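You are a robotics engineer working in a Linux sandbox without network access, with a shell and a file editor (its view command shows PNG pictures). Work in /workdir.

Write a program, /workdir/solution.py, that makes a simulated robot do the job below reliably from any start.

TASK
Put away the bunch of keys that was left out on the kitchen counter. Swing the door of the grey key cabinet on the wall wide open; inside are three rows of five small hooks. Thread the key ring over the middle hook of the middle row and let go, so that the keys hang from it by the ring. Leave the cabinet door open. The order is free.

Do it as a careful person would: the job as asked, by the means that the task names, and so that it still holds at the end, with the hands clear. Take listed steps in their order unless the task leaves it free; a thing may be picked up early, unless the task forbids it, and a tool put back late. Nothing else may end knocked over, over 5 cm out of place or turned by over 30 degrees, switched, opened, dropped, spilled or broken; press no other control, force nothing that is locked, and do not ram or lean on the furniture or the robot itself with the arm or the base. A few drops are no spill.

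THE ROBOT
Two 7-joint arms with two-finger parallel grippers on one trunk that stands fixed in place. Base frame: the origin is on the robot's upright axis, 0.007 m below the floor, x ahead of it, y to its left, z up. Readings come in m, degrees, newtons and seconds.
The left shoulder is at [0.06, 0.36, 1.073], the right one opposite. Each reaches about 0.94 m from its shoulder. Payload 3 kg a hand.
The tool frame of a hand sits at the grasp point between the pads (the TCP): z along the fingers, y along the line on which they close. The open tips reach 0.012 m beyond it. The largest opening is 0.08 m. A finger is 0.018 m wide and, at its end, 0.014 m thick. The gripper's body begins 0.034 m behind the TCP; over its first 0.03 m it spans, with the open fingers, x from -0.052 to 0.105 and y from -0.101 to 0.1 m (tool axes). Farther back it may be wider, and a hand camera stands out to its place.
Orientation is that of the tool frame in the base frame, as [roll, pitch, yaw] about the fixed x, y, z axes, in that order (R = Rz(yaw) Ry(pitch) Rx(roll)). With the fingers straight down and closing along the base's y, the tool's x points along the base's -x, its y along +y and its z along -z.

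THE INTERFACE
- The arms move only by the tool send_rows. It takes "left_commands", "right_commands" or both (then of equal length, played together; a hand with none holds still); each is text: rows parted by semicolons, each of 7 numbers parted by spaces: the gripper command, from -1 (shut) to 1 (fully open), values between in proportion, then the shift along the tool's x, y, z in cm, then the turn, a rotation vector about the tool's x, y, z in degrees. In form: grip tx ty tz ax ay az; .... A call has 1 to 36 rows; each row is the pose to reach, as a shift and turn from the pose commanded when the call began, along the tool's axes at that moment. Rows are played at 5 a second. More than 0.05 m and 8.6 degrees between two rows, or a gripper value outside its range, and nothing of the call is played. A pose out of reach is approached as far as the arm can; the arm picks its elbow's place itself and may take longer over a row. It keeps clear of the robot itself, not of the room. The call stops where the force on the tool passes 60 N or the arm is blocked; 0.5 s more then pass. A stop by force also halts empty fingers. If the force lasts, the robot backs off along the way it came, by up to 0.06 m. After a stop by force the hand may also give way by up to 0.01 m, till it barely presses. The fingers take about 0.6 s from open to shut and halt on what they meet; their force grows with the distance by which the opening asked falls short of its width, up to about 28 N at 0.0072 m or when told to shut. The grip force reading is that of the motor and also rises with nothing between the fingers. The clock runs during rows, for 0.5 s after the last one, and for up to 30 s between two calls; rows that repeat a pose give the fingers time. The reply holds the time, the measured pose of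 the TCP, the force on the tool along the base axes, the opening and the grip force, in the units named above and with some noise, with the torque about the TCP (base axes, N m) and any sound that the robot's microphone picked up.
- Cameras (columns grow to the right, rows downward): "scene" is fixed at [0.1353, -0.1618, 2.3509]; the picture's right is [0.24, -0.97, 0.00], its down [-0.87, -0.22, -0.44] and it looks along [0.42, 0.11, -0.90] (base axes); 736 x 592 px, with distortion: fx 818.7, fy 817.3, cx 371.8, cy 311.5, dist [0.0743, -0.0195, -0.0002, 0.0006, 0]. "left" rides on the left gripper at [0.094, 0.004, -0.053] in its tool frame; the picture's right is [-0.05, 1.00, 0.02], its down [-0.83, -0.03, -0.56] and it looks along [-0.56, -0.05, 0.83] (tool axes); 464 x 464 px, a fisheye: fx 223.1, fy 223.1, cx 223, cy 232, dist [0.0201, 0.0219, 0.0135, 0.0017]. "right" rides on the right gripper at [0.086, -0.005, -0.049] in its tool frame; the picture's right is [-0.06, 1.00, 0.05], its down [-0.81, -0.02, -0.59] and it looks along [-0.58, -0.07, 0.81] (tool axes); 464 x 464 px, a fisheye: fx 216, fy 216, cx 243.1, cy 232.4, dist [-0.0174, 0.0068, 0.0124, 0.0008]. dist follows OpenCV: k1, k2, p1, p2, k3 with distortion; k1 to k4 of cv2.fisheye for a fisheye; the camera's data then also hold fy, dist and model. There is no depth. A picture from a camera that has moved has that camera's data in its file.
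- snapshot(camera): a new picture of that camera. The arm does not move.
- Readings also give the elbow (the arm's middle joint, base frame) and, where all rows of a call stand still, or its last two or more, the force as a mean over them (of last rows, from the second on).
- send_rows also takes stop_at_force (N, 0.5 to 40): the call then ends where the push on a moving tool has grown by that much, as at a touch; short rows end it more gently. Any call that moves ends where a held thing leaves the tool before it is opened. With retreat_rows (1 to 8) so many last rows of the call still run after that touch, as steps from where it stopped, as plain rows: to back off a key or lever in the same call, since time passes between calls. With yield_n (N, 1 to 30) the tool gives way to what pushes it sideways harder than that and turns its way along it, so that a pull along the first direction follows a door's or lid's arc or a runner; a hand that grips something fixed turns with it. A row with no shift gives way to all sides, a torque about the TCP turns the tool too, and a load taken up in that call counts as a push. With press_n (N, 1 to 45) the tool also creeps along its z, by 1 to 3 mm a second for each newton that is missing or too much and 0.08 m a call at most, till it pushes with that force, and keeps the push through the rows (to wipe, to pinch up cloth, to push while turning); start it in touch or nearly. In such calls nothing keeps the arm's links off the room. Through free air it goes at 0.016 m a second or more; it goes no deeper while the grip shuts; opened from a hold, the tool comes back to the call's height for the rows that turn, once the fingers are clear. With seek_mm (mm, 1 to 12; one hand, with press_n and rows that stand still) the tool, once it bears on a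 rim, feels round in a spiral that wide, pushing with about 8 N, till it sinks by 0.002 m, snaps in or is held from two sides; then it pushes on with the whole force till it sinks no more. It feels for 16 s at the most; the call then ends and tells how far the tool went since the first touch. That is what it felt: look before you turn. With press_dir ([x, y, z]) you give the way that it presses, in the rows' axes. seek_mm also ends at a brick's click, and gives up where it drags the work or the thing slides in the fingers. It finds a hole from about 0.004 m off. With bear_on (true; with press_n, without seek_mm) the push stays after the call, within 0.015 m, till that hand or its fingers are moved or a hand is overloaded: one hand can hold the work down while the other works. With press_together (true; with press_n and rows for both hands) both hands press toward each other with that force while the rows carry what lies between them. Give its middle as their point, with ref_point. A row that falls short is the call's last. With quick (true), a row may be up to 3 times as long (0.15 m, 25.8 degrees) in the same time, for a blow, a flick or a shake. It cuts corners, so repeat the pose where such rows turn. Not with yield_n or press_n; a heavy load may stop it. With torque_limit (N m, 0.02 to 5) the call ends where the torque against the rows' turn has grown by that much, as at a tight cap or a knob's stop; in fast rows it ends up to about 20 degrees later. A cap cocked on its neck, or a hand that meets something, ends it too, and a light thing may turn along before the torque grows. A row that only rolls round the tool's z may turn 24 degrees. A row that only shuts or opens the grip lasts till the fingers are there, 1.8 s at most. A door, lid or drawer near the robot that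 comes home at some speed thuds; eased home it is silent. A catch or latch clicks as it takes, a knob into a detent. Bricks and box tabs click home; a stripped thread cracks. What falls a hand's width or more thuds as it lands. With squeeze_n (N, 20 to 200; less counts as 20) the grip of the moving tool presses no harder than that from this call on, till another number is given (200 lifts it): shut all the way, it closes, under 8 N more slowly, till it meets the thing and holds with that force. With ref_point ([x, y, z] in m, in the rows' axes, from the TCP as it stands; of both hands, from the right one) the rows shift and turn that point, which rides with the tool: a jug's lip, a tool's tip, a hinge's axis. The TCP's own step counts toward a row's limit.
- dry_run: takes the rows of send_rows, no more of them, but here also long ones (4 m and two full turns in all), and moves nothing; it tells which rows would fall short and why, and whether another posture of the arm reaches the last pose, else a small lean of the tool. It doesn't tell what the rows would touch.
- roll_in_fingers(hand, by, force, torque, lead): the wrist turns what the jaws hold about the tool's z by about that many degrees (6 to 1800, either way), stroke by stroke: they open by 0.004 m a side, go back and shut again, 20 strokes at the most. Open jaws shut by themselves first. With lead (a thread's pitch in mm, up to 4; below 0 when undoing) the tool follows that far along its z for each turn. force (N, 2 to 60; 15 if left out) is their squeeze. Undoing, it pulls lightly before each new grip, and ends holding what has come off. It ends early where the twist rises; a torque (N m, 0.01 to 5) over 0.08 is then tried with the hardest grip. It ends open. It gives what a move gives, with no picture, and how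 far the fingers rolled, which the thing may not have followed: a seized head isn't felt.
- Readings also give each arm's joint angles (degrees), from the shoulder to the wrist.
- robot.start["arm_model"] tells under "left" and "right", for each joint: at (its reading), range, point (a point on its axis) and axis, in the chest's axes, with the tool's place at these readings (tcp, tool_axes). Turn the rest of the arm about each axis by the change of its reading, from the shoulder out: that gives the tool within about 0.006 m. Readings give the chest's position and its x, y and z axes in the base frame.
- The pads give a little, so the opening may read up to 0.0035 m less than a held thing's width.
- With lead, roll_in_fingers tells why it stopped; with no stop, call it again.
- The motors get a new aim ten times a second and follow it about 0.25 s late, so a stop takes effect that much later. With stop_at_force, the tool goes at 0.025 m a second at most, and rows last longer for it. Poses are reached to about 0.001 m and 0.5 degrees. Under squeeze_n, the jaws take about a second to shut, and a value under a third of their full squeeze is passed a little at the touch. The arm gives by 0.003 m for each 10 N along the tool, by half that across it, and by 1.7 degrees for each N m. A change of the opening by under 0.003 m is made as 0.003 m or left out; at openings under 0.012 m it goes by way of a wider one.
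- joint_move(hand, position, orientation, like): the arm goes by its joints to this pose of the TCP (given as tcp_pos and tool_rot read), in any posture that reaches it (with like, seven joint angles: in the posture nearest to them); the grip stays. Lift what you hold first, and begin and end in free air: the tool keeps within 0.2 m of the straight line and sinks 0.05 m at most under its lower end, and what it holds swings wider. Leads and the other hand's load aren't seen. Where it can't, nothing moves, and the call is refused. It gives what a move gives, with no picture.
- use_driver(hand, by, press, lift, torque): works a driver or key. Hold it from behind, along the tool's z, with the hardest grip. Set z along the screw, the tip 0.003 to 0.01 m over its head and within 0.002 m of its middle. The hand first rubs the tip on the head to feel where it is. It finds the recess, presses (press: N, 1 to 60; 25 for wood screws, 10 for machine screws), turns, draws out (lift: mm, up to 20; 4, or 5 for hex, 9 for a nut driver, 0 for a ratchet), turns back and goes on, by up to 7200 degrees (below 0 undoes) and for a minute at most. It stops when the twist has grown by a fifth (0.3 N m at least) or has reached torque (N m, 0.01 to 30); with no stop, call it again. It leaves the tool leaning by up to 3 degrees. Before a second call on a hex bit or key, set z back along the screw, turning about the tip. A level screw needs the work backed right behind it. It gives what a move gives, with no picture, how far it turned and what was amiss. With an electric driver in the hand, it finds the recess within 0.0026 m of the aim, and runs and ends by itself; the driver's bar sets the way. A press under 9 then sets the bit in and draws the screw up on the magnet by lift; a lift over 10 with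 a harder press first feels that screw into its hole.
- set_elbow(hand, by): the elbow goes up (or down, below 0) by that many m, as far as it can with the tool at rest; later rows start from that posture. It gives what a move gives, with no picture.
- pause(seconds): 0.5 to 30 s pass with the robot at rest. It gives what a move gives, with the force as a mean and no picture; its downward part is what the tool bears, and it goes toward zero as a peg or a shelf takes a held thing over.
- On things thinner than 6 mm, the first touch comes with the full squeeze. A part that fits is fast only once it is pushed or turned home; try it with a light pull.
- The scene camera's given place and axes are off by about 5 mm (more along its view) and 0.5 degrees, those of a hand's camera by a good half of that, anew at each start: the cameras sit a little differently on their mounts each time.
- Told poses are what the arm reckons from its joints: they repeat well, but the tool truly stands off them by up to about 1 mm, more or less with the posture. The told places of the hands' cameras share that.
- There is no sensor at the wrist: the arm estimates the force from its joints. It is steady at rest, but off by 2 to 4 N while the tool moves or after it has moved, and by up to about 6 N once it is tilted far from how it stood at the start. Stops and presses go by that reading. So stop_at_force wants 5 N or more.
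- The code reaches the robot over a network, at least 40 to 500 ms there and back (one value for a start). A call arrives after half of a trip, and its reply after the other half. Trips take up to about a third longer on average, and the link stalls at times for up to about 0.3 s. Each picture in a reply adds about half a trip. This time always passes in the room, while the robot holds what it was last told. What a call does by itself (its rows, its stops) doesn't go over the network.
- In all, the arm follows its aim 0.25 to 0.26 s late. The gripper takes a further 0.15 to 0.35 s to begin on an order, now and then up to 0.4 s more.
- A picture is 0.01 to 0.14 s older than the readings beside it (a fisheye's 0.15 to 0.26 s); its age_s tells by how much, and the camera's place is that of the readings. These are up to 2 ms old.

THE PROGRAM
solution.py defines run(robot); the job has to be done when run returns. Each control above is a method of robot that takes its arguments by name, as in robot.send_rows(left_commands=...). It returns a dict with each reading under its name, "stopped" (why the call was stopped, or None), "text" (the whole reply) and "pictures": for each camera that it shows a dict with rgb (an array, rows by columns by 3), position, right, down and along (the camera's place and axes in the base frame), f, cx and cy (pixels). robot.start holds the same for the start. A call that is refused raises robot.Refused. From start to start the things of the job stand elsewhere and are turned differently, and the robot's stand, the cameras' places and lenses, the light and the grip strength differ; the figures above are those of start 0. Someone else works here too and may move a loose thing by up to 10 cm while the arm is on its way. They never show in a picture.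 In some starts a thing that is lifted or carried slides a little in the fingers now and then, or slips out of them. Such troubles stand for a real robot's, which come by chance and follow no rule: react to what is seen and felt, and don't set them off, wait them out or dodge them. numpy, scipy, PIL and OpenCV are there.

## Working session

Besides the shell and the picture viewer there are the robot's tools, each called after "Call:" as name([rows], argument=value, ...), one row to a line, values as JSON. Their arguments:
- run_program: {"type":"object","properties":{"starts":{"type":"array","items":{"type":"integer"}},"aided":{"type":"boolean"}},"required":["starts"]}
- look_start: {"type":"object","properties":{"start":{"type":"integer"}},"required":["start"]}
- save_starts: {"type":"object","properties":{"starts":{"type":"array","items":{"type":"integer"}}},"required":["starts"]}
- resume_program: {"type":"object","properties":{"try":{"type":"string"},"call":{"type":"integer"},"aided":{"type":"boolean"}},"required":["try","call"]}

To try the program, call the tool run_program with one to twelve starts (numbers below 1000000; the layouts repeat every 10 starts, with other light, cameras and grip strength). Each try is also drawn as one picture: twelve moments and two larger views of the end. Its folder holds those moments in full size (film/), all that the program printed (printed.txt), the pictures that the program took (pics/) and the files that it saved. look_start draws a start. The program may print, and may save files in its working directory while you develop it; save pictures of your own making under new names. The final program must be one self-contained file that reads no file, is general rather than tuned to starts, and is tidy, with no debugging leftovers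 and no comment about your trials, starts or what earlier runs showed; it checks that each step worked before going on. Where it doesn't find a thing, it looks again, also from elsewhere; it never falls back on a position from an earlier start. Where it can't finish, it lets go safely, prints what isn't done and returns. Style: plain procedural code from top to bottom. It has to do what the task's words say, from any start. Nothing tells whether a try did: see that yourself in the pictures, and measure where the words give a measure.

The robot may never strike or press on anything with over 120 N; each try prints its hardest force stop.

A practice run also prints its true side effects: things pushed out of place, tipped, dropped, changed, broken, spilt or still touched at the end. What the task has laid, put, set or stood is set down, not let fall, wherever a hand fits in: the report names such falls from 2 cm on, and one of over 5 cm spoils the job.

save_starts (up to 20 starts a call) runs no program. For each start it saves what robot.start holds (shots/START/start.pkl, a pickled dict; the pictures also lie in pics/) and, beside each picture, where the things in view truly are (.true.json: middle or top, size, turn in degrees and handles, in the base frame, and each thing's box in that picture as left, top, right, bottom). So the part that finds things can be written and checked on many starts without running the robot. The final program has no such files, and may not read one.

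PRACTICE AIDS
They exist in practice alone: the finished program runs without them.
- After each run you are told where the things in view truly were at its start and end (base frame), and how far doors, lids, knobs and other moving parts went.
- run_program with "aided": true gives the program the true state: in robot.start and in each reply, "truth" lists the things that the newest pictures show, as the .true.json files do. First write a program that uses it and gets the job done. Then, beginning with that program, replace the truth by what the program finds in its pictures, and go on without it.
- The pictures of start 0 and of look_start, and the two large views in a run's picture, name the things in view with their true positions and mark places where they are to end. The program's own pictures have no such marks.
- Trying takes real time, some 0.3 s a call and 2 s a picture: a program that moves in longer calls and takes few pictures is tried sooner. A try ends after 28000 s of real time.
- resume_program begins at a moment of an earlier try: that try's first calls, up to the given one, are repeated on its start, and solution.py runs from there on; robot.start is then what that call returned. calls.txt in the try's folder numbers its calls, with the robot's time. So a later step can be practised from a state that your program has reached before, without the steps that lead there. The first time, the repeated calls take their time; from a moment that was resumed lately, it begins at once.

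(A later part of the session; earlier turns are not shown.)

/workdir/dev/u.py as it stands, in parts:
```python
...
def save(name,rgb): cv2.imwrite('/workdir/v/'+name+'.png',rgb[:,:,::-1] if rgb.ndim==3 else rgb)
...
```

Call:
run_program(starts=[50,51,52,53,54,55,56,57,58,59], aided=false)

```text
start 50: the program ran to its end; ended at 212 s after 117 calls; force stops 0; side effects: none; picture: runs/043_start50/film.png
truly, at the start (base frame, m): key cabinet door middle [0.709, -0.146, 1.307], turned to 18.2 degrees (shut 0.0, open 105.0); bunch of keys middle [0.748, 0.167, 0.945], turned 134.0 degrees
truly, at the end (base frame, m): key cabinet door middle [0.756, 0.048, 1.307], turned to 101.8 degrees (shut 0.0, open 105.0); bunch of keys middle [0.773, -0.22, 1.284], turned 113.0 degrees; middle third key hook top [0.772, -0.218, 1.316], turned -136.0 degrees
truly, parts that move: key cabinet door turns from 0 (shut) to 105 (open) degrees: 18.2 at the start, 18.2 to 101.8 on the way, 101.8 at the end; microwave door turns from 0 (shut) to 100 (open) degrees: 0 at the start, 0 to 0 on the way, 0 at the end; microwave time dial turns from 0 (shut) to 330 (open) degrees: -0 at the start, -0 to -0 on the way, -0 at the end; microwave stop button slides from 0 (shut) to 2 (open) mm: -0 at the start, -0 to -0 on the way, -0 at the end; coffee machine switch turns from -7 (shut) to 7 (open) degrees: -7 at the start, -7 to -7 on the way, -7 at the end; microwave start button slides from 0 (shut) to 2 (open) mm: -0 at the start, -0 to -0 on the way, -0 at the end; microwave turntable turns from 0 (shut) to 90 (open) degrees: 0 at the start, 0 to 0 on the way, 0 at the end; right counter cupboard door turns from 0 (shut) to 94 (open) degrees: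 0 at the start, 0 to 0 on the way, 0 at the end

start 51: the program ran to its end; ended at 184 s after 107 calls; force stops 0; side effects: none; picture: runs/043_start51/film.png
truly, at the start (base frame, m): key cabinet door middle [0.707, -0.155, 1.297], turned to 0.0 degrees (shut 0.0, open 105.0); bunch of keys middle [0.669, 0.251, 0.935], turned 150.0 degrees
truly, at the end (base frame, m): key cabinet door middle [0.723, 0.079, 1.297], turned to 102.4 degrees (shut 0.0, open 105.0); bunch of keys middle [0.741, -0.189, 1.275], turned 112.0 degrees; middle third key hook top [0.742, -0.188, 1.306], turned -136.0 degrees
truly, parts that move: key cabinet door turns from 0 (shut) to 105 (open) degrees: 0 at the start, 0 to 102.4 on the way, 102.4 at the end; microwave door turns from 0 (shut) to 100 (open) degrees: 0 at the start, 0 to 0 on the way, 0 at the end; microwave time dial turns from 0 (shut) to 330 (open) degrees: -0 at the start, -0 to -0 on the way, -0 at the end; microwave stop button slides from 0 (shut) to 2 (open) mm: -0 at the start, -0 to -0 on the way, -0 at the end; microwave start button slides from 0 (shut) to 2 (open) mm: -0 at the start, -0 to -0 on the way, -0 at the end; microwave turntable turns from 0 (shut) to 90 (open) degrees: 0 at the start, 0 to 0 on the way, 0 at the end; coffee machine switch turns from -7 (shut) to 7 (open) degrees: -7 at the start, -7 to -7 on the way, -7 at the end; right counter cupboard door turns from 0 (shut) to 94 (open) degrees: 0 at the start, 0 to 0 on the way, 0 at the end

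start 52: the program ran to its end; ended at 178 s after 89 calls; force stops 0; side effects: none; picture: runs/043_start52/film.png
truly, at the start (base frame, m): key cabinet door middle [0.714, -0.059, 1.301], turned to 14.3 degrees (shut 0.0, open 105.0); bunch of keys middle [0.738, 0.274, 0.938], turned -38.0 degrees; middle third key hook top [0.775, -0.119, 1.31], turned -133.0 degrees
truly, at the end (base frame, m): key cabinet door middle [0.744, 0.145, 1.301], turned to 101.6 degrees (shut 0.0, open 105.0); bunch of keys middle [0.776, -0.121, 1.278], turned 137.0 degrees; middle third key hook top [0.775, -0.119, 1.31], turned -133.0 degrees
truly, parts that move: key cabinet door turns from 0 (shut) to 105 (open) degrees: 14.3 at the start, 14.3 to 101.6 on the way, 101.6 at the end; microwave door turns from 0 (shut) to 100 (open) degrees: 0 at the start, 0 to 0 on the way, 0 at the end; microwave time dial turns from 0 (shut) to 330 (open) degrees: -0 at the start, -0 to -0 on the way, -0 at the end; microwave stop button slides from 0 (shut) to 2 (open) mm: -0 at the start, -0 to -0 on the way, -0 at the end; microwave start button slides from 0 (shut) to 2 (open) mm: -0 at the start, -0 to -0 on the way, -0 at the end; microwave turntable turns from 0 (shut) to 90 (open) degrees: 0 at the start, 0 to 0 on the way, 0 at the end; coffee machine switch turns from -7 (shut) to 7 (open) degrees: -7 at the start, -7 to -7 on the way, -7 at the end; right counter cupboard door turns from 0 (shut) to 94 (open) degrees: 0 at the start, 0 to 0 on the way, 0 at the end

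start 53: the program ran to its end; ended at 252 s after 151 calls; force stops 0; side effects: none; picture: runs/043_start53/film.png
truly, at the start (base frame, m): key cabinet door middle [0.699, -0.066, 1.294], turned to 19.4 degrees (shut 0.0, open 105.0); bunch of keys middle [0.659, 0.288, 0.931], turned -64.0 degrees
truly, at the end (base frame, m): key cabinet door middle [0.722, 0.131, 1.294], turned to 102.1 degrees (shut 0.0, open 105.0); bunch of keys middle [0.773, -0.133, 1.271], turned 108.0 degrees; middle third key hook top [0.772, -0.132, 1.303], turned -129.0 degrees
truly, parts that move: key cabinet door turns from 0 (shut) to 105 (open) degrees: 19.4 at the start, 19.4 to 102.1 on the way, 102.1 at the end; microwave door turns from 0 (shut) to 100 (open) degrees: 0 at the start, 0 to 0 on the way, 0 at the end; microwave time dial turns from 0 (shut) to 330 (open) degrees: -0 at the start, -0 to -0 on the way, -0 at the end; microwave stop button slides from 0 (shut) to 2 (open) mm: -0 at the start, -0 to -0 on the way, -0 at the end; coffee machine switch turns from -7 (shut) to 7 (open) degrees: -7 at the start, -7 to -7 on the way, -7 at the end; microwave start button slides from 0 (shut) to 2 (open) mm: -0 at the start, -0 to -0 on the way, -0 at the end; microwave turntable turns from 0 (shut) to 90 (open) degrees: 0 at the start, 0 to 0 on the way, 0 at the end; right counter cupboard door turns from 0 (shut) to 94 (open) degrees: 0 at the start, 0 to 0 on the way, 0 at the end

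start 54: the program ran to its end; ended at 204 s after 114 calls; force stops 0; side effects: none; picture: runs/043_start54/film.png
truly, at the start (base frame, m): key cabinet door middle [0.696, -0.281, 1.306], turned to 0.0 degrees (shut 0.0, open 105.0); bunch of keys middle [0.724, 0.113, 0.944], turned 124.0 degrees
truly, at the end (base frame, m): key cabinet door middle [0.734, -0.051, 1.306], turned to 101.9 degrees (shut 0.0, open 105.0); bunch of keys middle [0.727, -0.32, 1.283], turned 105.0 degrees; middle third key hook top [0.727, -0.318, 1.315], turned -141.0 degrees
truly, parts that move: key cabinet door turns from 0 (shut) to 105 (open) degrees: 0 at the start, 0 to 101.9 on the way, 101.9 at the end; microwave door turns from 0 (shut) to 100 (open) degrees: 0 at the start, 0 to 0 on the way, 0 at the end; microwave time dial turns from 0 (shut) to 330 (open) degrees: -0 at the start, -0 to -0 on the way, -0 at the end; microwave stop button slides from 0 (shut) to 2 (open) mm: -0 at the start, -0 to -0 on the way, -0 at the end; coffee machine switch turns from -7 (shut) to 7 (open) degrees: -7 at the start, -7 to -7 on the way, -7 at the end; microwave turntable turns from 0 (shut) to 90 (open) degrees: 0 at the start, 0 to 0 on the way, 0 at the end; microwave start button slides from 0 (shut) to 2 (open) mm: -0 at the start, -0 to -0 on the way, -0 at the end; right counter cupboard door turns from 0 (shut) to 94 (open) degrees: 0 at the start, 0 to 0 on the way, 0 at the end

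start 55: the program ran to its end; ended at 183 s after 89 calls; force stops 0; side effects: none; picture: runs/043_start55/film.png
truly, at the start (base frame, m): key cabinet door middle [0.683, -0.109, 1.306], turned to 15.3 degrees (shut 0.0, open 105.0); bunch of keys middle [0.724, 0.248, 0.944], turned -34.0 degrees; middle third key hook top [0.739, -0.177, 1.315], turned -139.0 degrees
truly, at the end (base frame, m): key cabinet door middle [0.734, 0.091, 1.306], turned to 101.9 degrees (shut 0.0, open 105.0); bunch of keys middle [0.74, -0.178, 1.284], turned 111.0 degrees; middle third key hook top [0.739, -0.177, 1.315], turned -139.0 degrees
truly, parts that move: key cabinet door turns from 0 (shut) to 105 (open) degrees: 15.3 at the start, 15.3 to 101.9 on the way, 101.9 at the end; microwave door turns from 0 (shut) to 100 (open) degrees: 0 at the start, 0 to 0 on the way, 0 at the end; microwave time dial turns from 0 (shut) to 330 (open) degrees: -0 at the start, -0 to -0 on the way, -0 at the end; microwave stop button slides from 0 (shut) to 2 (open) mm: -0 at the start, -0 to -0 on the way, -0 at the end; coffee machine switch turns from -7 (shut) to 7 (open) degrees: -7 at the start, -7 to -7 on the way, -7 at the end; microwave start button slides from 0 (shut) to 2 (open) mm: -0 at the start, -0 to -0 on the way, -0 at the end; microwave turntable turns from 0 (shut) to 90 (open) degrees: 0 at the start, 0 to 0 on the way, 0 at the end; right counter cupboard door turns from 0 (shut) to 94 (open) degrees: 0 at the start, 0 to 0 on the way, 0 at the end

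start 56: the program ran to its end; ended at 194 s after 107 calls; force stops 0; side effects: none; picture: runs/043_start56/film.png
truly, at the start (base frame, m): key cabinet door middle [0.662, -0.119, 1.291], turned to 16.6 degrees (shut 0.0, open 105.0); bunch of keys middle [0.696, 0.243, 0.928], turned 130.0 degrees; middle third key hook top [0.72, -0.19, 1.299], turned -138.0 degrees
truly, at the end (base frame, m): key cabinet door middle [0.713, 0.078, 1.291], turned to 102.1 degrees (shut 0.0, open 105.0); bunch of keys middle [0.72, -0.19, 1.268], turned 105.0 degrees; middle third key hook top [0.72, -0.19, 1.299], turned -138.0 degrees
truly, parts that move: key cabinet door turns from 0 (shut) to 105 (open) degrees: 16.6 at the start, 16.6 to 102.1 on the way, 102.1 at the end; microwave door turns from 0 (shut) to 100 (open) degrees: 0 at the start, 0 to 0 on the way, 0 at the end; microwave time dial turns from 0 (shut) to 330 (open) degrees: -0 at the start, -0 to -0 on the way, -0 at the end; microwave stop button slides from 0 (shut) to 2 (open) mm: -0 at the start, -0 to -0 on the way, -0 at the end; coffee machine switch turns from -7 (shut) to 7 (open) degrees: -7 at the start, -7 to -7 on the way, -7 at the end; microwave start button slides from 0 (shut) to 2 (open) mm: -0 at the start, -0 to -0 on the way, -0 at the end; microwave turntable turns from 0 (shut) to 90 (open) degrees: 0 at the start, 0 to 0 on the way, 0 at the end; right counter cupboard door turns from 0 (shut) to 94 (open) degrees: 0 at the start, 0 to 0 on the way, 0 at the end

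start 57: the program ran to its end; ended at 218 s after 107 calls; force stops 0; side effects: none; picture: runs/043_start57/film.png
truly, at the start (base frame, m): key cabinet door middle [0.695, -0.189, 1.305], turned to 0.0 degrees (shut 0.0, open 105.0); bunch of keys middle [0.767, 0.076, 0.943], turned 134.0 degrees; middle third key hook top [0.73, -0.222, 1.314], turned -134.0 degrees
truly, at the end (base frame, m): key cabinet door middle [0.706, 0.045, 1.305], turned to 102.3 degrees (shut 0.0, open 105.0); bunch of keys middle [0.731, -0.223, 1.283], turned 103.0 degrees; middle third key hook top [0.73, -0.222, 1.314], turned -134.0 degrees
truly, parts that move: key cabinet door turns from 0 (shut) to 105 (open) degrees: 0 at the start, 0 to 102.3 on the way, 102.3 at the end; microwave door turns from 0 (shut) to 100 (open) degrees: 0 at the start, 0 to 0 on the way, 0 at the end; microwave turntable turns from 0 (shut) to 90 (open) degrees: 0 at the start, 0 to 0 on the way, 0 at the end; microwave time dial turns from 0 (shut) to 330 (open) degrees: -0 at the start, -0 to -0 on the way, -0 at the end; coffee machine switch turns from -7 (shut) to 7 (open) degrees: -7 at the start, -7 to -7 on the way, -7 at the end; microwave stop button slides from 0 (shut) to 2 (open) mm: -0 at the start, -0 to -0 on the way, -0 at the end; microwave start button slides from 0 (shut) to 2 (open) mm: -0 at the start, -0 to -0 on the way, -0 at the end; right counter cupboard door turns from 0 (shut) to 94 (open) degrees: 0 at the start, 0 to 0 on the way, 0 at the end

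start 58: the program ran to its end; ended at 207 s after 125 calls; force stops 0; side effects: none; picture: runs/043_start58/film.png
truly, at the start (base frame, m): key cabinet door middle [0.627, 0.384, 1.307], turned to 18.4 degrees (shut 0.0, open 105.0); bunch of keys middle [0.534, 0.64, 0.945], turned -174.0 degrees
truly, at the end (base frame, m): key cabinet door middle [0.526, 0.558, 1.307], turned to 102.2 degrees (shut 0.0, open 105.0); bunch of keys middle [0.724, 0.375, 1.285], turned 173.0 degrees; middle third key hook top [0.722, 0.376, 1.316], turned -92.0 degrees
truly, parts that move: key cabinet door turns from 0 (shut) to 105 (open) degrees: 18.4 at the start, 18.2 to 102.2 on the way, 102.2 at the end; microwave door turns from 0 (shut) to 100 (open) degrees: 0 at the start, 0 to 0 on the way, 0 at the end; microwave time dial turns from 0 (shut) to 330 (open) degrees: -0 at the start, -0 to -0 on the way, -0 at the end; microwave stop button slides from 0 (shut) to 2 (open) mm: -0 at the start, -0 to -0 on the way, -0 at the end; coffee machine switch turns from -7 (shut) to 7 (open) degrees: -7 at the start, -7 to -7 on the way, -7 at the end; microwave start button slides from 0 (shut) to 2 (open) mm: -0 at the start, -0 to -0 on the way, -0 at the end; microwave turntable turns from 0 (shut) to 90 (open) degrees: 0 at the start, 0 to 0 on the way, 0 at the end; right counter cupboard door turns from 0 (shut) to 94 (open) degrees: 0 at the start, 0 to 0 on the way, 0 at the end

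start 59: the program ran to its end; ended at 241 s after 144 calls; force stops 0; side effects: none; picture: runs/043_start59/film.png
truly, at the start (base frame, m): key cabinet door middle [0.706, -0.168, 1.307], turned to 20.4 degrees (shut 0.0, open 105.0); bunch of keys middle [0.818, 0.085, 0.945], turned 118.0 degrees; middle third key hook top [0.768, -0.248, 1.316], turned -139.0 degrees
truly, at the end (base frame, m): key cabinet door middle [0.765, 0.02, 1.307], turned to 102.4 degrees (shut 0.0, open 105.0); bunch of keys middle [0.769, -0.25, 1.284], turned 89.0 degrees; middle third key hook top [0.768, -0.248, 1.316], turned -139.0 degrees
truly, parts that move: key cabinet door turns from 0 (shut) to 105 (open) degrees: 20.4 at the start, 20.4 to 102.4 on the way, 102.4 at the end; microwave door turns from 0 (shut) to 100 (open) degrees: 0 at the start, 0 to 0 on the way, 0 at the end; microwave time dial turns from 0 (shut) to 330 (open) degrees: -0 at the start, -0 to -0 on the way, -0 at the end; coffee machine switch turns from -7 (shut) to 7 (open) degrees: -7 at the start, -7 to -7 on the way, -7 at the end; microwave turntable turns from 0 (shut) to 90 (open) degrees: 0 at the start, 0 to 0 on the way, 0 at the end; microwave start button slides from 0 (shut) to 2 (open) mm: -0 at the start, -0 to -0 on the way, -0 at the end; microwave stop button slides from 0 (shut) to 2 (open) mm: -0 at the start, -0 to -0 on the way, -0 at the end; right counter cupboard door turns from 0 (shut) to 94 (open) degrees: 0 at the start, 0 to 0 on the way, 0 at the end
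```

```bash
cd /workdir && cp solution.py /tmp/solution_043.py && for s in 50 51 52 53 54 55 56 57 58 59; do echo "== $s: $(cat runs/043_start$s/printed.txt | head -5)"; done; ls runs/043_start53; grep -il "thud\|clatter\|slip" runs/043_start*/calls.txt; head -c 1500 runs/043_start53/calls.txt
```

```text
== 50: 
== 51: 
== 52: 
== 53: 
== 54: 
== 55: 
== 56: 
== 57: 
== 58: 
== 59: 
calls.txt
film
film.png
pics
printed.txt
solution.py
1 2.8 s send_rows
2 5.3 s send_rows
3 6.2 s send_rows
4 7.3 s pause
5 7.4 s snapshot
6 14.3 s joint_move
7 15.1 s send_rows
8 16.2 s pause
9 16.4 s snapshot
10 18.3 s send_rows
11 19.4 s pause
12 19.6 s snapshot
13 22.4 s send_rows
14 26.4 s send_rows
15 31.0 s send_rows
16 33.0 s send_rows
17 34.0 s send_rows
18 36.4 s send_rows
19 38.3 s joint_move
20 39.3 s send_rows
21 40.4 s pause
22 40.5 s snapshot
23 43.5 s send_rows
24 44.6 s pause
25 44.9 s snapshot
26 47.6 s send_rows
27 48.7 s pause
28 48.8 s snapshot
29 54.8 s send_rows
30 56.6 s send_rows
31 57.8 s pause
32 57.9 s snapshot
33 59.5 s send_rows
34 61.8 s send_rows
35 63.1 s send_rows
36 64.0 s send_rows
37 66.8 s send_rows
38 69.1 s send_rows
39 70.5 s send_rows
40 71.5 s send_rows
41 73.3 s send_rows
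42 74.5 s pause
43 74.6 s snapshot
44 77.3 s send_rows
45 78.4 s pause
46 78.5 s snapshot
47 84.6 s send_rows
48 86.5 s send_rows
49 87.6 s pause
50 87.7 s snapshot
51 89.2 s send_rows
52 91.4 s send_rows
53 92.7 s send_rows
54 93.5 s send_rows
55 96.2 s send_rows
56 98.6 s send_rows
57 100.2 s send_rows
58 101.2 s send_rows
59 102.7 s send_rows
60 103.8 s pause
61 103.9 s snapshot
62 106.6 s send_rows
63 107.7 s pause
64 107.8 s snapshot
65 113.6 s send_rows
66 114.7 s pause
67 114.8 s snapshot
68 116.1 s send_rows
69 117.2 s pause
70 117.3 s snapshot
71 118.9 s send_rows
72 121.9 s send_rows
73 125.2 s send_rows
74 126.2 s send_rows
75 127.4 s send_rows
76 129.5 s pause
77 130.6 s pause
78 130.7 s snapshot
79 132.2 
```

View /workdir/runs/043_start53/film.png

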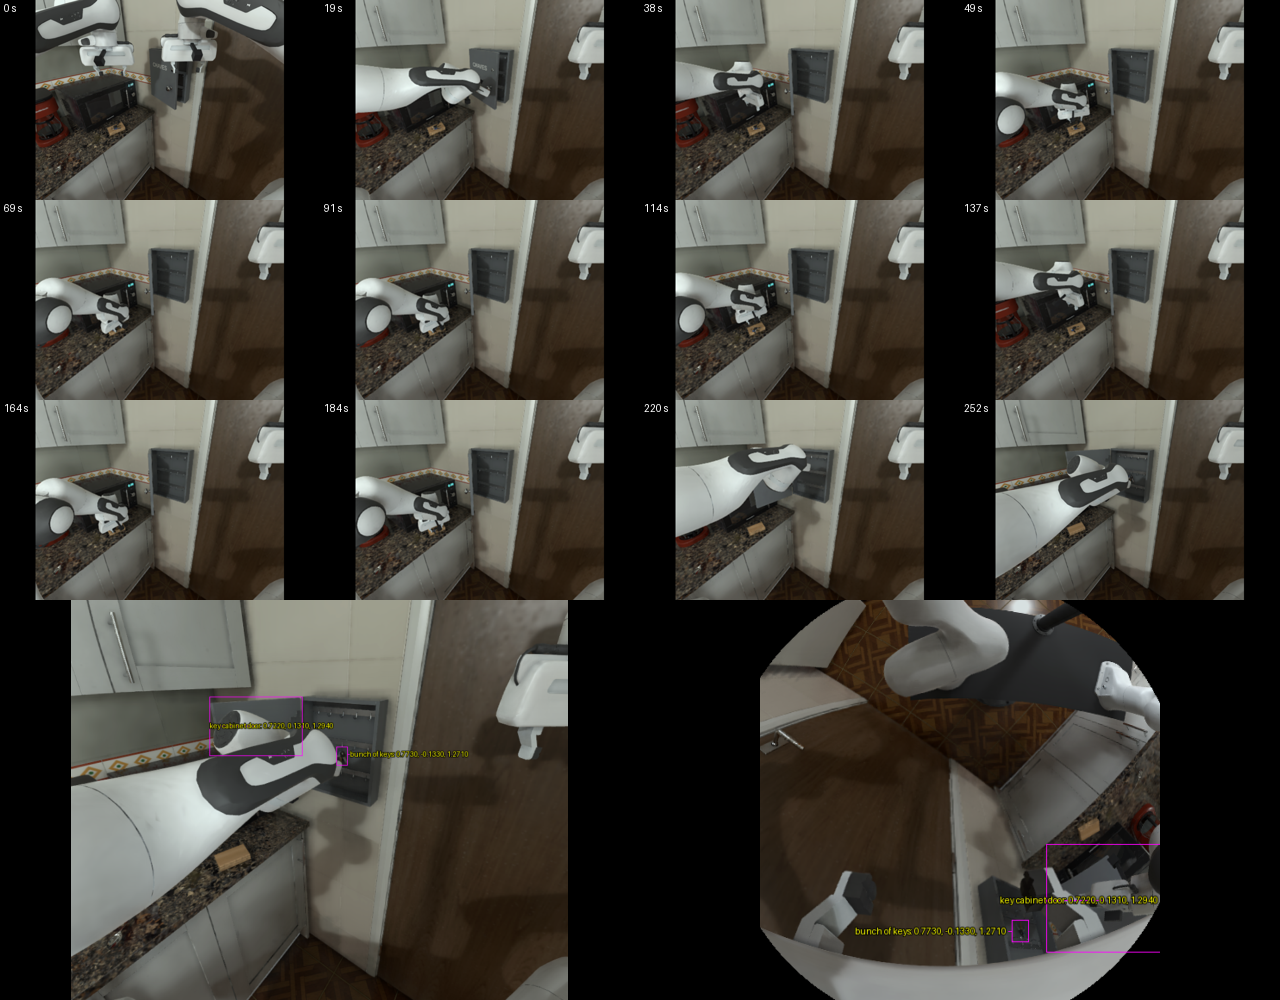

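```bash
cd /workdir && sed -n 60,152p runs/043_start53/calls.txt | awk '{printf "%s:%s:%s  ", $1,$2,$4}'; echo; ls runs/043_start53/pics; echo; awk '{printf "%s:%s:%s  ", $1,$2,$4}' runs/043_start59/calls.txt; ls runs/043_start59/pics
```

```text
60:103.8:pause  61:103.9:snapshot  62:106.6:send_rows  63:107.7:pause  64:107.8:snapshot  65:113.6:send_rows  66:114.7:pause  67:114.8:snapshot  68:116.1:send_rows  69:117.2:pause  70:117.3:snapshot  71:118.9:send_rows  72:121.9:send_rows  73:125.2:send_rows  74:126.2:send_rows  75:127.4:send_rows  76:129.5:pause  77:130.6:pause  78:130.7:snapshot  79:132.2:send_rows  80:135.2:send_rows  81:137.1:joint_move  82:138.2:send_rows  83:139.3:pause  84:139.4:snapshot  85:142.4:send_rows  86:143.5:pause  87:143.6:snapshot  88:146.3:send_rows  89:147.4:pause  90:147.6:snapshot  91:152.1:send_rows  92:154.0:send_rows  93:155.2:pause  94:155.3:snapshot  95:156.9:send_rows  96:159.0:send_rows  97:160.3:send_rows  98:161.1:send_rows  99:163.7:send_rows  100:166.1:send_rows  101:167.7:send_rows  102:168.8:send_rows  103:170.2:send_rows  104:171.3:pause  105:171.4:snapshot  106:174.1:send_rows  107:175.2:pause  108:175.3:snapshot  109:181.4:send_rows  110:182.6:pause  111:182.7:snapshot  112:184.0:send_rows  113:185.1:pause  114:185.2:snapshot  115:186.9:send_rows  116:189.9:send_rows  117:192.5:send_rows  118:193.5:send_rows  119:195.0:send_rows  120:199.0:send_rows  121:200.1:pause  122:200.2:snapshot  123:203.6:send_rows  124:208.0:send_rows  125:214.8:send_rows  126:216.8:send_rows  127:217.9:pause  128:218.1:snapshot  129:219.5:send_rows  130:220.7:pause  131:220.8:snapshot  132:223.4:send_rows  133:224.6:pause  134:224.7:snapshot  135:226.7:send_rows  136:227.9:pause  137:228.0:snapshot  138:231.1:send_rows  139:232.2:pause  140:232.3:snapshot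  141:236.2:send_rows  142:238.7:send_rows  143:240.2:send_rows  144:242.8:send_rows  145:245.2:send_rows  146:246.5:send_rows  147:247.6:pause  148:247.7:snapshot  149:250.5:send_rows  150:251.6:pause  151:251.7:snapshot  
000_left.json
000_left.png
000_right.json
000_right.png
000_scene.json
000_scene.png
006_left.json
006_left.png
011_left.json
011_left.png
015_left.json
015_left.png
028_left.json
028_left.png
032_left.json
032_left.png
036_left.json
036_left.png
041_left.json
041_left.png
055_left.json
055_left.png
058_left.json
058_left.png
063_left.json
063_left.png
076_left.json
076_left.png
080_left.json
080_left.png
084_left.json
084_left.png
087_left.json
087_left.png
097_left.json
097_left.png
104_left.json
104_left.png
107_left.json
107_left.png
111_left.json
111_left.png
116_left.json
116_left.png
128_left.json
128_left.png
132_left.json
132_left.png
135_left.json
135_left.png
139_left.json
139_left.png
148_left.json
148_left.png
155_left.json
155_left.png
159_left.json
159_left.png
162_left.json
162_left.png
165_left.json
165_left.png
169_left.json
169_left.png
178_left.json
178_left.png
181_left.json
181_left.png

1:2.3:send_rows  2:4.8:send_rows  3:5.5:send_rows  4:6.6:pause  5:6.6:snapshot  6:14.3:joint_move  7:15.2:send_rows  8:16.3:pause  9:16.3:snapshot  10:19.6:send_rows  11:20.7:pause  12:20.7:snapshot  13:23.3:send_rows  14:24.3:pause  15:24.4:snapshot  16:29.0:send_rows  17:30.8:send_rows  18:31.9:pause  19:31.9:snapshot  20:33.5:send_rows  21:35.9:send_rows  22:37.3:send_rows  23:38.1:send_rows  24:40.2:send_rows  25:43.8:send_rows  26:45.3:send_rows  27:46.3:send_rows  28:48.0:send_rows  29:49.0:pause  30:49.1:snapshot  31:51.7:send_rows  32:52.8:pause  33:52.8:snapshot  34:57.4:send_rows  35:59.2:send_rows  36:60.3:pause  37:60.3:snapshot  38:61.8:send_rows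  39:64.3:send_rows  40:65.8:send_rows  41:66.5:send_rows  42:68.9:send_rows  43:72.4:send_rows  44:73.8:send_rows  45:74.7:send_rows  46:76.1:send_rows  47:77.1:pause  48:77.2:snapshot  49:79.8:send_rows  50:80.8:pause  51:80.8:snapshot  52:85.8:send_rows  53:86.8:pause  54:86.9:snapshot  55:90.1:send_rows  56:91.2:pause  57:91.2:snapshot  58:93.8:send_rows  59:94.8:pause  60:94.9:snapshot  61:99.0:send_rows  62:100.9:send_rows  63:101.9:pause  64:102.0:snapshot  65:103.5:send_rows  66:106.4:send_rows  67:107.2:send_rows  68:109.3:send_rows  69:111.7:send_rows  70:113.2:send_rows  71:114.2:send_rows  72:115.5:send_rows  73:116.6:pause  74:116.6:snapshot  75:119.2:send_rows  76:120.2:pause  77:120.3:snapshot  78:125.1:send_rows  79:127.0:joint_move  80:129.5:send_rows  81:132.3:joint_move  82:134.9:send_rows  83:135.9:pause  84:136.0:snapshot  85:137.3:send_rows  86:138.4:pause  87:138.4:snapshot  88:139.9:send_rows  89:142.8:send_rows  90:145.2:send_rows  91:146.2:send_rows  92:147.8:send_rows  93:150.1:send_rows  94:151.3:send_rows  95:153.2:send_rows  96:155.7:send_rows  97:156.8:pause  98:156.8:snapshot  99:165.0:send_rows  100:165.8:send_rows  101:168.4:joint_move  102:169.6:send_rows  103:170.7:pause  104:170.7:snapshot  105:172.6:send_rows  106:173.6:pause  107:173.7:snapshot  108:176.4:send_rows  109:178.7:send_rows  110:183.3:send_rows  111:185.2:send_rows  112:186.4:send_rows  113:188.5:send_rows  114:192.4:send_rows  115:199.2:send_rows  116:201.1:send_rows  117:202.1:pause  118:202.2:snapshot  119:204.9:send_rows  120:210.0:joint_move  121:212.4:send_rows  122:214.5:send_rows  123:215.6:pause  124:215.6:snapshot  125:217.2:send_rows  126:218.3:pause  127:218.3:snapshot  128:219.5:send_rows  129:220.6:pause  130:220.6:snapshot  131:223.7:send_rows  132:224.7:pause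  133:224.7:snapshot  134:228.4:send_rows  135:229.7:send_rows  136:231.0:send_rows  137:233.2:send_rows  138:235.3:send_rows  139:236.5:send_rows  140:237.5:pause  141:237.6:snapshot  142:239.4:send_rows  143:240.5:pause  144:240.5:snapshot  000_left.json
000_left.png
000_right.json
000_right.png
000_scene.json
000_scene.png
006_left.json
006_left.png
011_left.json
011_left.png
015_left.json
015_left.png
018_left.json
018_left.png
023_left.json
023_left.png
037_left.json
037_left.png
040_left.json
040_left.png
045_left.json
045_left.png
058_left.json
058_left.png
062_left.json
062_left.png
066_left.json
066_left.png
070_left.json
070_left.png
073_left.json
073_left.png
078_left.json
078_left.png
090_left.json
090_left.png
094_left.json
094_left.png
103_right.json
103_right.png
106_right.json
106_right.png
119_right.json
119_right.png
126_left.json
126_left.png
129_left.json
129_left.png
143_left.json
143_left.png
150_right.json
150_right.png
153_right.json
153_right.png
156_right.json
156_right.png
160_right.json
160_right.png
169_right.json
169_right.png
172_right.json
172_right.png
```

```bash
cd /workdir && python -c "
from PIL import Image
d='runs/043_start53/pics/'
n=['084','087','097','104','107','111']
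im=Image.new('RGB',(464*3,464*2))
for i,k in enumerate(n): im.paste(Image.open(d+k+'_left.png'),(464*(i%3),464*(i//3)))
im.save('v/s53.png')
d='runs/043_start59/pics/'
n=['037','040','045','058','062','066','070','073','078']
im=Image.new('RGB',(464*3,464*3))
for i,k in enumerate(n): im.paste(Image.open(d+k+'_left.png'),(464*(i%3),464*(i//3)))
im.save('v/s59.png')
"
```

```text
(no output)
```

View /workdir/v/s53.png

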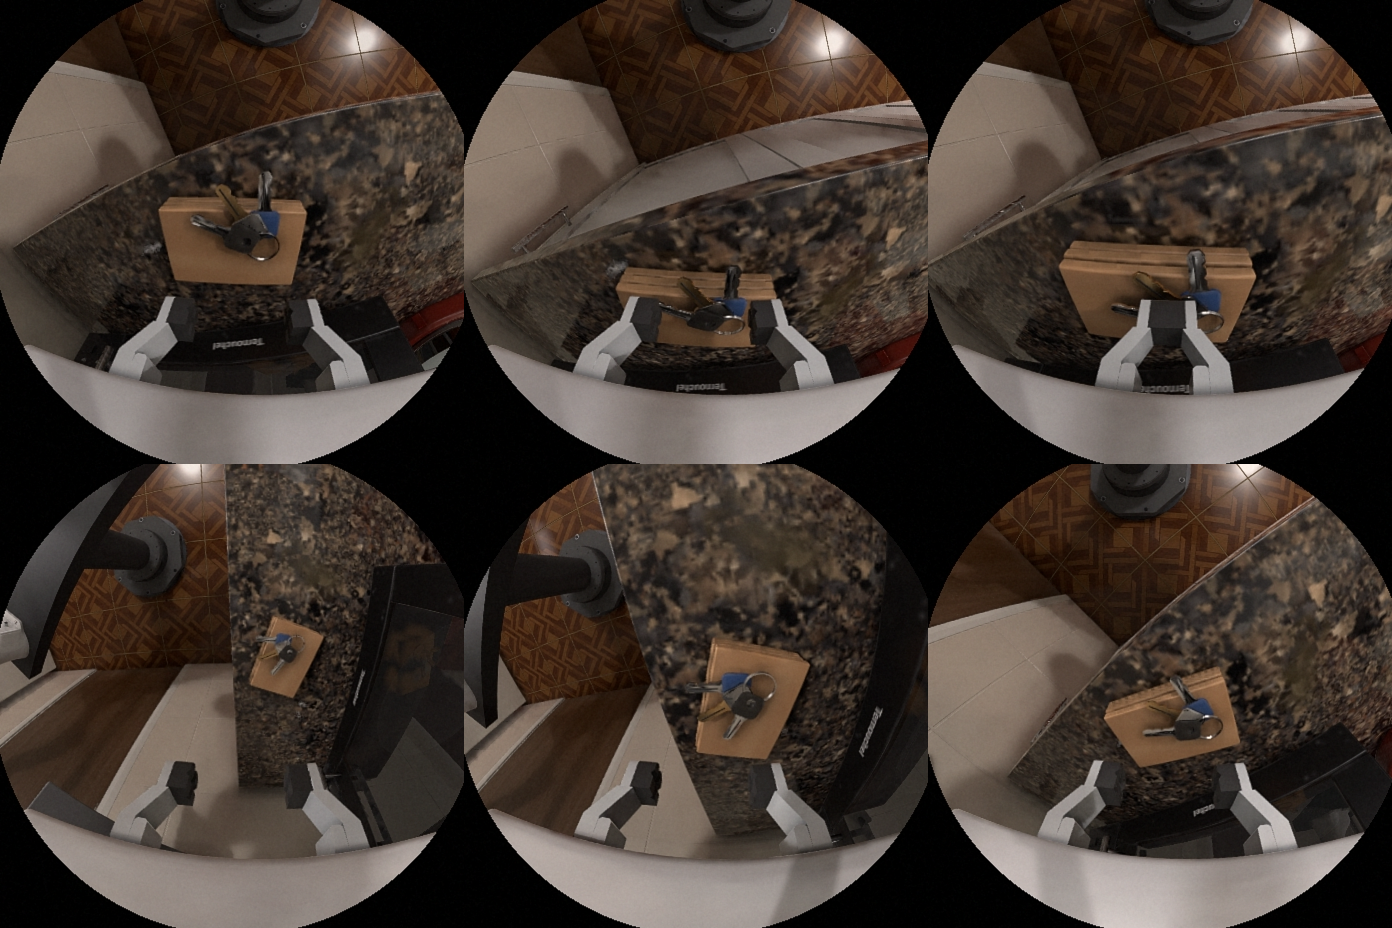

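View /workdir/v/s59.png

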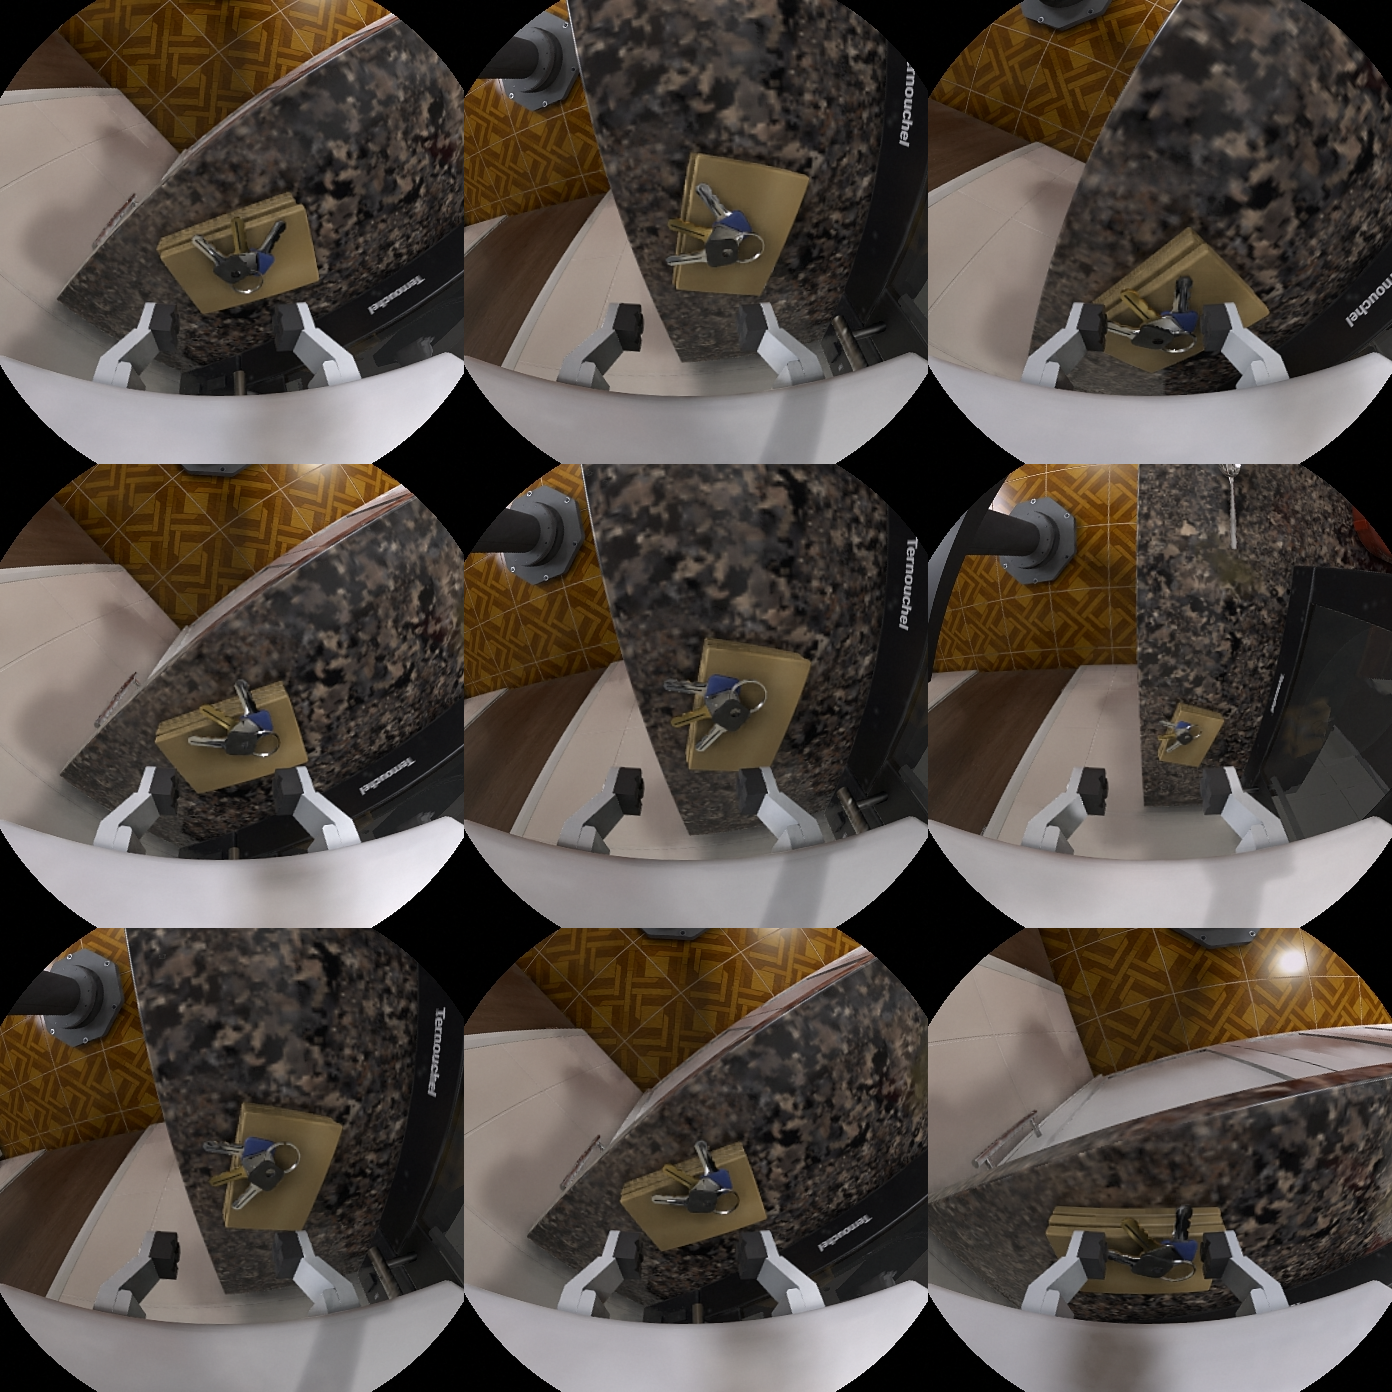

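```bash
cd /workdir && cat dev/w.py && cat runs/043_start59/pics/058_left.json && cat dev/mk && cat dev/proxy.py 2>/dev/null | head -80; ls dev; grep -n "note(" src/*.py
```

```text
import glob, json, sys, pickle, time
for f in ('core','see','find'):
    try: exec(open(f'/workdir/src/{f}.py').read())
    except FileNotFoundError: pass
np.set_printoptions(precision=4,suppress=True,linewidth=200)
_s=open('/workdir/dev/u.py').read(); exec(_s[_s.index('def load'):_s.index('from scipy')])
def snaps(run,tag='*'): return [pickle.load(open(f,'rb')) for f in sorted(glob.glob(f'/workdir/runs/{run}/snap*_{tag}.pkl'))]
def hp(d): return tool(SimpleNamespace(now=d['read']),d['cam'])
def V(d,lens=np.zeros(3)): return as_view(d['pic'],hp(d),lens)
def draw(view,outs,z=3,box=None,g=0.6,pad=25):
    im=cv2.resize(gam(view.rgb,g),None,fx=z,fy=z,interpolation=cv2.INTER_CUBIC); P=[]
    for o,col in zip(outs,[(0,255,0),(255,0,0),(0,255,255)]):
        px=(pixels(view,o)+0.5)*z-0.5; P.append(px.reshape(-1,2))
        for a,b in px:
            a,b=a*.75+b*.25,a*.25+b*.75
            cv2.line(im,tuple((a*16).round().astype(int).tolist()),tuple((b*16).round().astype(int).tolist()),col,1,cv2.LINE_AA,4)
    if box=='auto':
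        P=np.vstack(P); lo=np.maximum(P.min(0)-pad,0).astype(int); hi=(P.max(0)+pad).astype(int); return im[lo[1]:hi[1],lo[0]:hi[0]]
    return im if box is None else im[box[1]*z:box[3]*z,box[0]*z:box[2]*z]
def Room(i):
    T=truth(i%10)
    return T['piv'],np.column_stack([T['u'],T['n'],UP])
def things(d,name):
    t=d['truth'] or []
    if isinstance(t,dict): t=t['things']
    return [x for x in t if name in x['name']]
_L={}
def lens(run,h):
    if (run,h) not in _L:
        DD=[d for d in snaps(run) if d['cam']==h and d['read'][h+'_opening']>0.079]
        sp=glob.glob(f'/workdir/runs/{run}/start.pkl')
        if DD and not sp: v=V(DD[0])
        else:
            st=pickle.load(open(sp[0] if sp else '/workdir/shots/%s/start.pkl'%run.split('start')[1],'rb')); v=V({'pic':st['pictures'][h],'read':st,'cam':h})
        _L[run,h]=lens_offset(v)[0]
    return _L[run,h]
def views(run,tag='*'):
    return [(d,V(d,lens(run,d['cam']))) for d in snaps(run,tag) if d['cam']!='scene']
def rect(v,pose,w,h,res,img=None):
    a=(np.arange(w)-(w-1)/2)*res; b=(np.arange(h)-(h-1)/2)*res
    P=pose[0]+a[None,:,None]*pose[1][:,0]+b[:,None,None]*pose[1][:,1]
    return cv2.remap(v.rgb if img is None else img,pixels(v,P).astype(np.float32),None,cv2.INTER_CUBIC)
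def tkeys(d):
    t=things(d,'bunch')
    return (np.array(t[0]['centre']),turn(UP,t[0]['yaw'])) if t else None
DBG=[]
def note(*a): DBG.append(a)
def troom(run):
    i=int(run.split('start')[1]); r=Room(i)
    for d in snaps(run):
        t=things(d,'key cabinet door')
        if t: return np.array(t[0]['pivot']),r[1]
    return r
def notes(run):
    f=open(f'/workdir/runs/{run}/notes.pkl','rb'); out=[]
    while True:
        try: out.append(pickle.load(f))
        except EOFError: return out
{"position": [0.693, 0.0766, 1.0675], "right": [-0.0471, 0.9984, 0.0309], "down": [0.8641, 0.0251, 0.5027], "along": [0.5011, 0.0505, -0.8639], "f": 228.5, "cx": 234.0, "cy": 231.2, "fy": 228.5, "dist": [0.0136, 0.0048, 0.0127, 0.0012], "model": "fisheye", "age_s": 0.175}#!/bin/bash
cd /workdir
if [ "$1" = final ]; then cat src/core.py src/see.py src/find.py src/task.py | grep -v "^ *note(" > solution.py
else cat src/core.py src/see.py src/find.py src/task.py $@ dev/proxy.py > solution.py; fi
python -c "import ast;ast.parse(open('solution.py').read())"; wc -l solution.py


import pickle, time as _time
np.set_printoptions(precision=4, suppress=True, linewidth=200)
class Proxy:
    def __init__(s, robot):
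        s.r = robot; s.start = robot.start; s.Refused = robot.Refused; s.n = 0; s.k = 0
        s.last = {k: v for k, v in robot.start.items() if k != 'pictures'}; s.log = open('log.txt', 'w'); s.truth = {}
        s.keep(robot.start); pickle.dump(dict(robot.start), open('start.pkl', 'wb'))
    def keep(s, r):
        t = r.get('truth') or []
        if isinstance(t, dict): t = t['things']
        s.seen = [x['name'] for x in t]
        for x in t: s.truth[x['name'] + ('%.3f' % x['centre'][2] if 'plaque' in x['name'] else '')] = x
    def thing(s, name):
        return [v for k, v in s.truth.items() if name in k]
    def __getattr__(s, name):
        def call(**kw):
            import sys
            f = sys._getframe(1); names = []
            while f and f.f_code.co_name != 'run': names.append(f.f_code.co_name); f = f.f_back
            where = '/'.join(x for x in names[::-1] if x not in ('go', 'nudge', 'swing', 'look', '<listcomp>'))
            try: r = getattr(s.r, name)(**kw)
            except s.Refused as e:
                print('REFUSED', where, name, str(e)[:150]); raise
            s.k += 1
            s.last.update({k: v for k, v in r.items() if k != 'pictures'}); L = s.last
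            h = kw.get('hand') or kw.get('camera') or ('left' if 'left_commands' in kw else 'right')
            if name == 'snapshot':
                s.n += 1; s.keep(r)
                pickle.dump({'pic': r['pictures'][h], 'truth': r.get('truth'), 'read': dict(L), 'tag': where, 'cam': h}, open('snap%03d_%s.pkl' % (s.n, where.split('/')[-1]), 'wb'))
                print(s.k, 'snap', s.n, where, file=s.log, flush=True)
            elif name != 'pause':
                print(s.k, name, where, h, 't', L['time'], 'p', L[h + '_tcp_pos'], 'F', L[h + '_wrist_force'], 'o', L[h + '_opening'], L[h + '_grip_force'], 'q', [round(q) for q in L[h + '_joint angles']], r.get('stopped') or '', ' / '.join(l[:260] for l in r['text'].split('\n') if l and not l.startswith(('time', 'left_', 'right_', 'chest', 'stopped', 'head', 'left joints', 'right joints'))), file=s.log, flush=True)
            return r
        return call
def note(what, x, score):
    import sys
    P = _P[0]; f = sys._getframe(1); msg = ''
    mm = lambda v: str(np.round(np.asarray(v) * 1000, 1).tolist()).replace(' ', '')
    k = P.thing('bunch'); d = P.thing('cabinet door'); q = P.thing('plaque')
    hand = f.f_locals.get('hand', 'left'); T = tool(SimpleNamespace(now=P.last), hand)
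    pickle.dump((P.n, what, x, score), P.notes); P.notes.flush()
    if what == 'lens': msg = mm(x)
    if what in ('over', 'angle'): msg = '%.4f %.2f' % x
    if what in ('pinch', 'grip'): msg = 'o %.4f dz %.1f' % (P.last[hand + '_opening'], (T[0][2] - x[0][2]) * 1000)
    if what == 'held': msg = mm(x[0]) + str(Rotation.from_matrix(x[1]).as_euler('xyz', degrees=True).round()) + ' o %.4f' % P.last[hand + '_opening'] + (' err ' + mm(x[0] - within(T, np.array(k[0]['centre']))) if k else '')
    if what == 'keys' and k: msg = mm(x[0] - k[0]['centre']) + ' %.0f' % bearing(x[1][:, 0], heading(k[0]['yaw'])) + (' TILT %s' % k[0]['tilt'] if k[0].get('tilt') else '')
    if what == 'plaque' and q:
        q = max(q, key=lambda t: t['centre'][2]); msg = mm(x[0] - q['centre'] - UP * 0.004) + ' %.0f' % ((bearing(x[1][:, 0], heading(q['yaw'])) + 90) % 180 - 90)
    if what == 'door' and d: msg = mm(x[0] - d[0]['pivot']) + mm(at(x, KNOB) - d[0]['handles'][0])
    if what == 'cabinet' and d: msg = mm(x[0] - d[0]['pivot'])
    print('#', what, '%.2f' % score, msg, file=P.log, flush=True)
def peek(rig, tag, hand='left'):
    P = _P[0]; P.snapshot(camera=hand); T = tool(rig, hand)
    k = P.thing('bunch')[0]; q = max(P.thing('plaque'), key=lambda t: t['centre'][2])
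    print('# peek', tag, 'o', rig.now[hand + '_opening'], 'z', T[0][2], 'Fz', rig.now[hand + '_wrist_force'][2], 'keys', (within(T, np.array(k['centre'])) * 1000).round(1), round(bearing(heading(k['yaw']), T[1][:, 0])), k.get('tilt'), 'plaque', q['centre'][:2], q['yaw'], 'roll %.2f' % math.degrees(T[1][2, 1]), file=P.log, flush=True)
_P = []
_run = run
def run(robot):
    t = _time.process_time()
    p = Proxy(robot); _P[:] = [p]; p.notes = open('notes.pkl', 'wb')
    try: _run(p)
    except Trouble as e: print('TROUBLE', e, p.last['text'][:300])
    print('cpu', round(_time.process_time() - t))
audit.py
ba.py
base.py
cal.pkl
cam.py
e1.py
e10.py
e11.py
e2.py
e3.py
e4.py
e5.py
e6.py
e7.py
e8.py
e9.py
ik.py
inhand.py
lg
m1.py
mk
mkx1.py
nt
proxy.py
ql
sm.py
tail.py
u.py
w.py
x1.py
x2.py
xs.py
src/find.py:22:    note('lens', shift, score)
src/find.py:120:    note('angle', (angles[scores.argmax()], scores[:55].max()), scores.max())
src/find.py:185:    note('hang', 0, score)
src/task.py:19:            note('door', door, score)
src/task.py:46:            note('door', door, score)
src/task.py:106:    note('keys', keys, score)
src/task.py:109:    note('plaque', plaque, plaque_score)
src/task.py:119:        note('keys', guess, score)
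src/task.py:130:    note('keys', keys, score)
src/task.py:150:    note('pinch', keys, 0)
src/task.py:173:        note('over', ((place - edge) @ out, bearing(blade, out)), 0)
src/task.py:201:    note('grip', keys, 0)
src/task.py:237:    note('held', _, score)
src/task.py:286:        note('cabinet', refined, score)
src/task.py:308:        note('held', held, score)
```

```bash
cd /workdir && dev/mk && cat dev/sm.py && cat dev/ql
```

```text
950 solution.py
import sys,glob,re,numpy as np
for r in sorted(glob.glob('/workdir/runs/'+sys.argv[1]+'*')):
    L=open(r+'/log.txt').read().splitlines(); out=[]; worst={}; prev=None; q=''
    for l in L:
        if l.startswith('#'):
            w=l.split(); k=w[1]
            if k=='peek': continue
            if k in('keys','plaque','door','cabinet','hang','lens'): worst[k]=min(worst.get(k,9),float(w[2]))
            if 'TILT' in l: out.append(l[l.index('TILT'):])
            if k=='over': out.append('ov%.0f/%.0f'%(float(w[3])*1000,float(w[4])))
            if k in('pinch','grip'): out.append('%s%.1f/%.1f'%(k[0].upper(),float(w[4])*1000,float(w[6])))
            if k=='held': out.append('held'+w[2]+(l[l.index('err')+4:] if 'err' in l else w[3][:w[3].index(']')+1]))
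            if k=='angle': out.append('A%.0f(%s)'%(float(w[3]),w[2]))
            continue
        m=re.search(r' p (\[.*?\])',l)
        if not m: continue
        p=np.array(eval(m.group(1)))
        if 'out of reach' in l: out.append('SHORT@%s:%s'%(l.split()[0],l.split()[2].split('/')[-1]))
        if 'left the tool' in l: out.append('LOST@%s:%s'%(l.split()[0],l.split()[2].split('/')[-1]))
        elif 'stopped' in l and 'hang_keys' in l: out.append('tug%.1f'%((prev[2]-p[2])*1000))
        elif 'stopped' in l and not l.split()[2].endswith('shift_keys/feel'): out.append('STOP@%s:%s'%(l.split()[0],l.split()[2].split('/')[-1]))
        prev=p
        if 'hang_keys/feel' in l: q=re.search(r' q (\[.*?\])',l).group(1).replace(' ','')
    print(r.split('start')[1],' '.join(out),'|',' '.join('%s%.2f'%(k[0],v) for k,v in worst.items()),q)
#!/bin/bash
# compact joint log: dev/ql RUN regex
grep -E "$2" /workdir/runs/$1/log.txt | grep -v " snap " | sed -E 's/ send_rows//; s/ p \[[^]]*\] F \[[^]]*\]//; s/[a-z_]+\///g; s/(left|right) hand out of reach, approached as far as the arm can: row [0-9]+//; s/\(1 is at the shoulder\)//; s/, /,/g' | cut -c1-${3:-170}
```

Call:
resume_program(try="runs/043_start59", call=0, aided=true)

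```text
refused: call: 1 to 144 in that try
```

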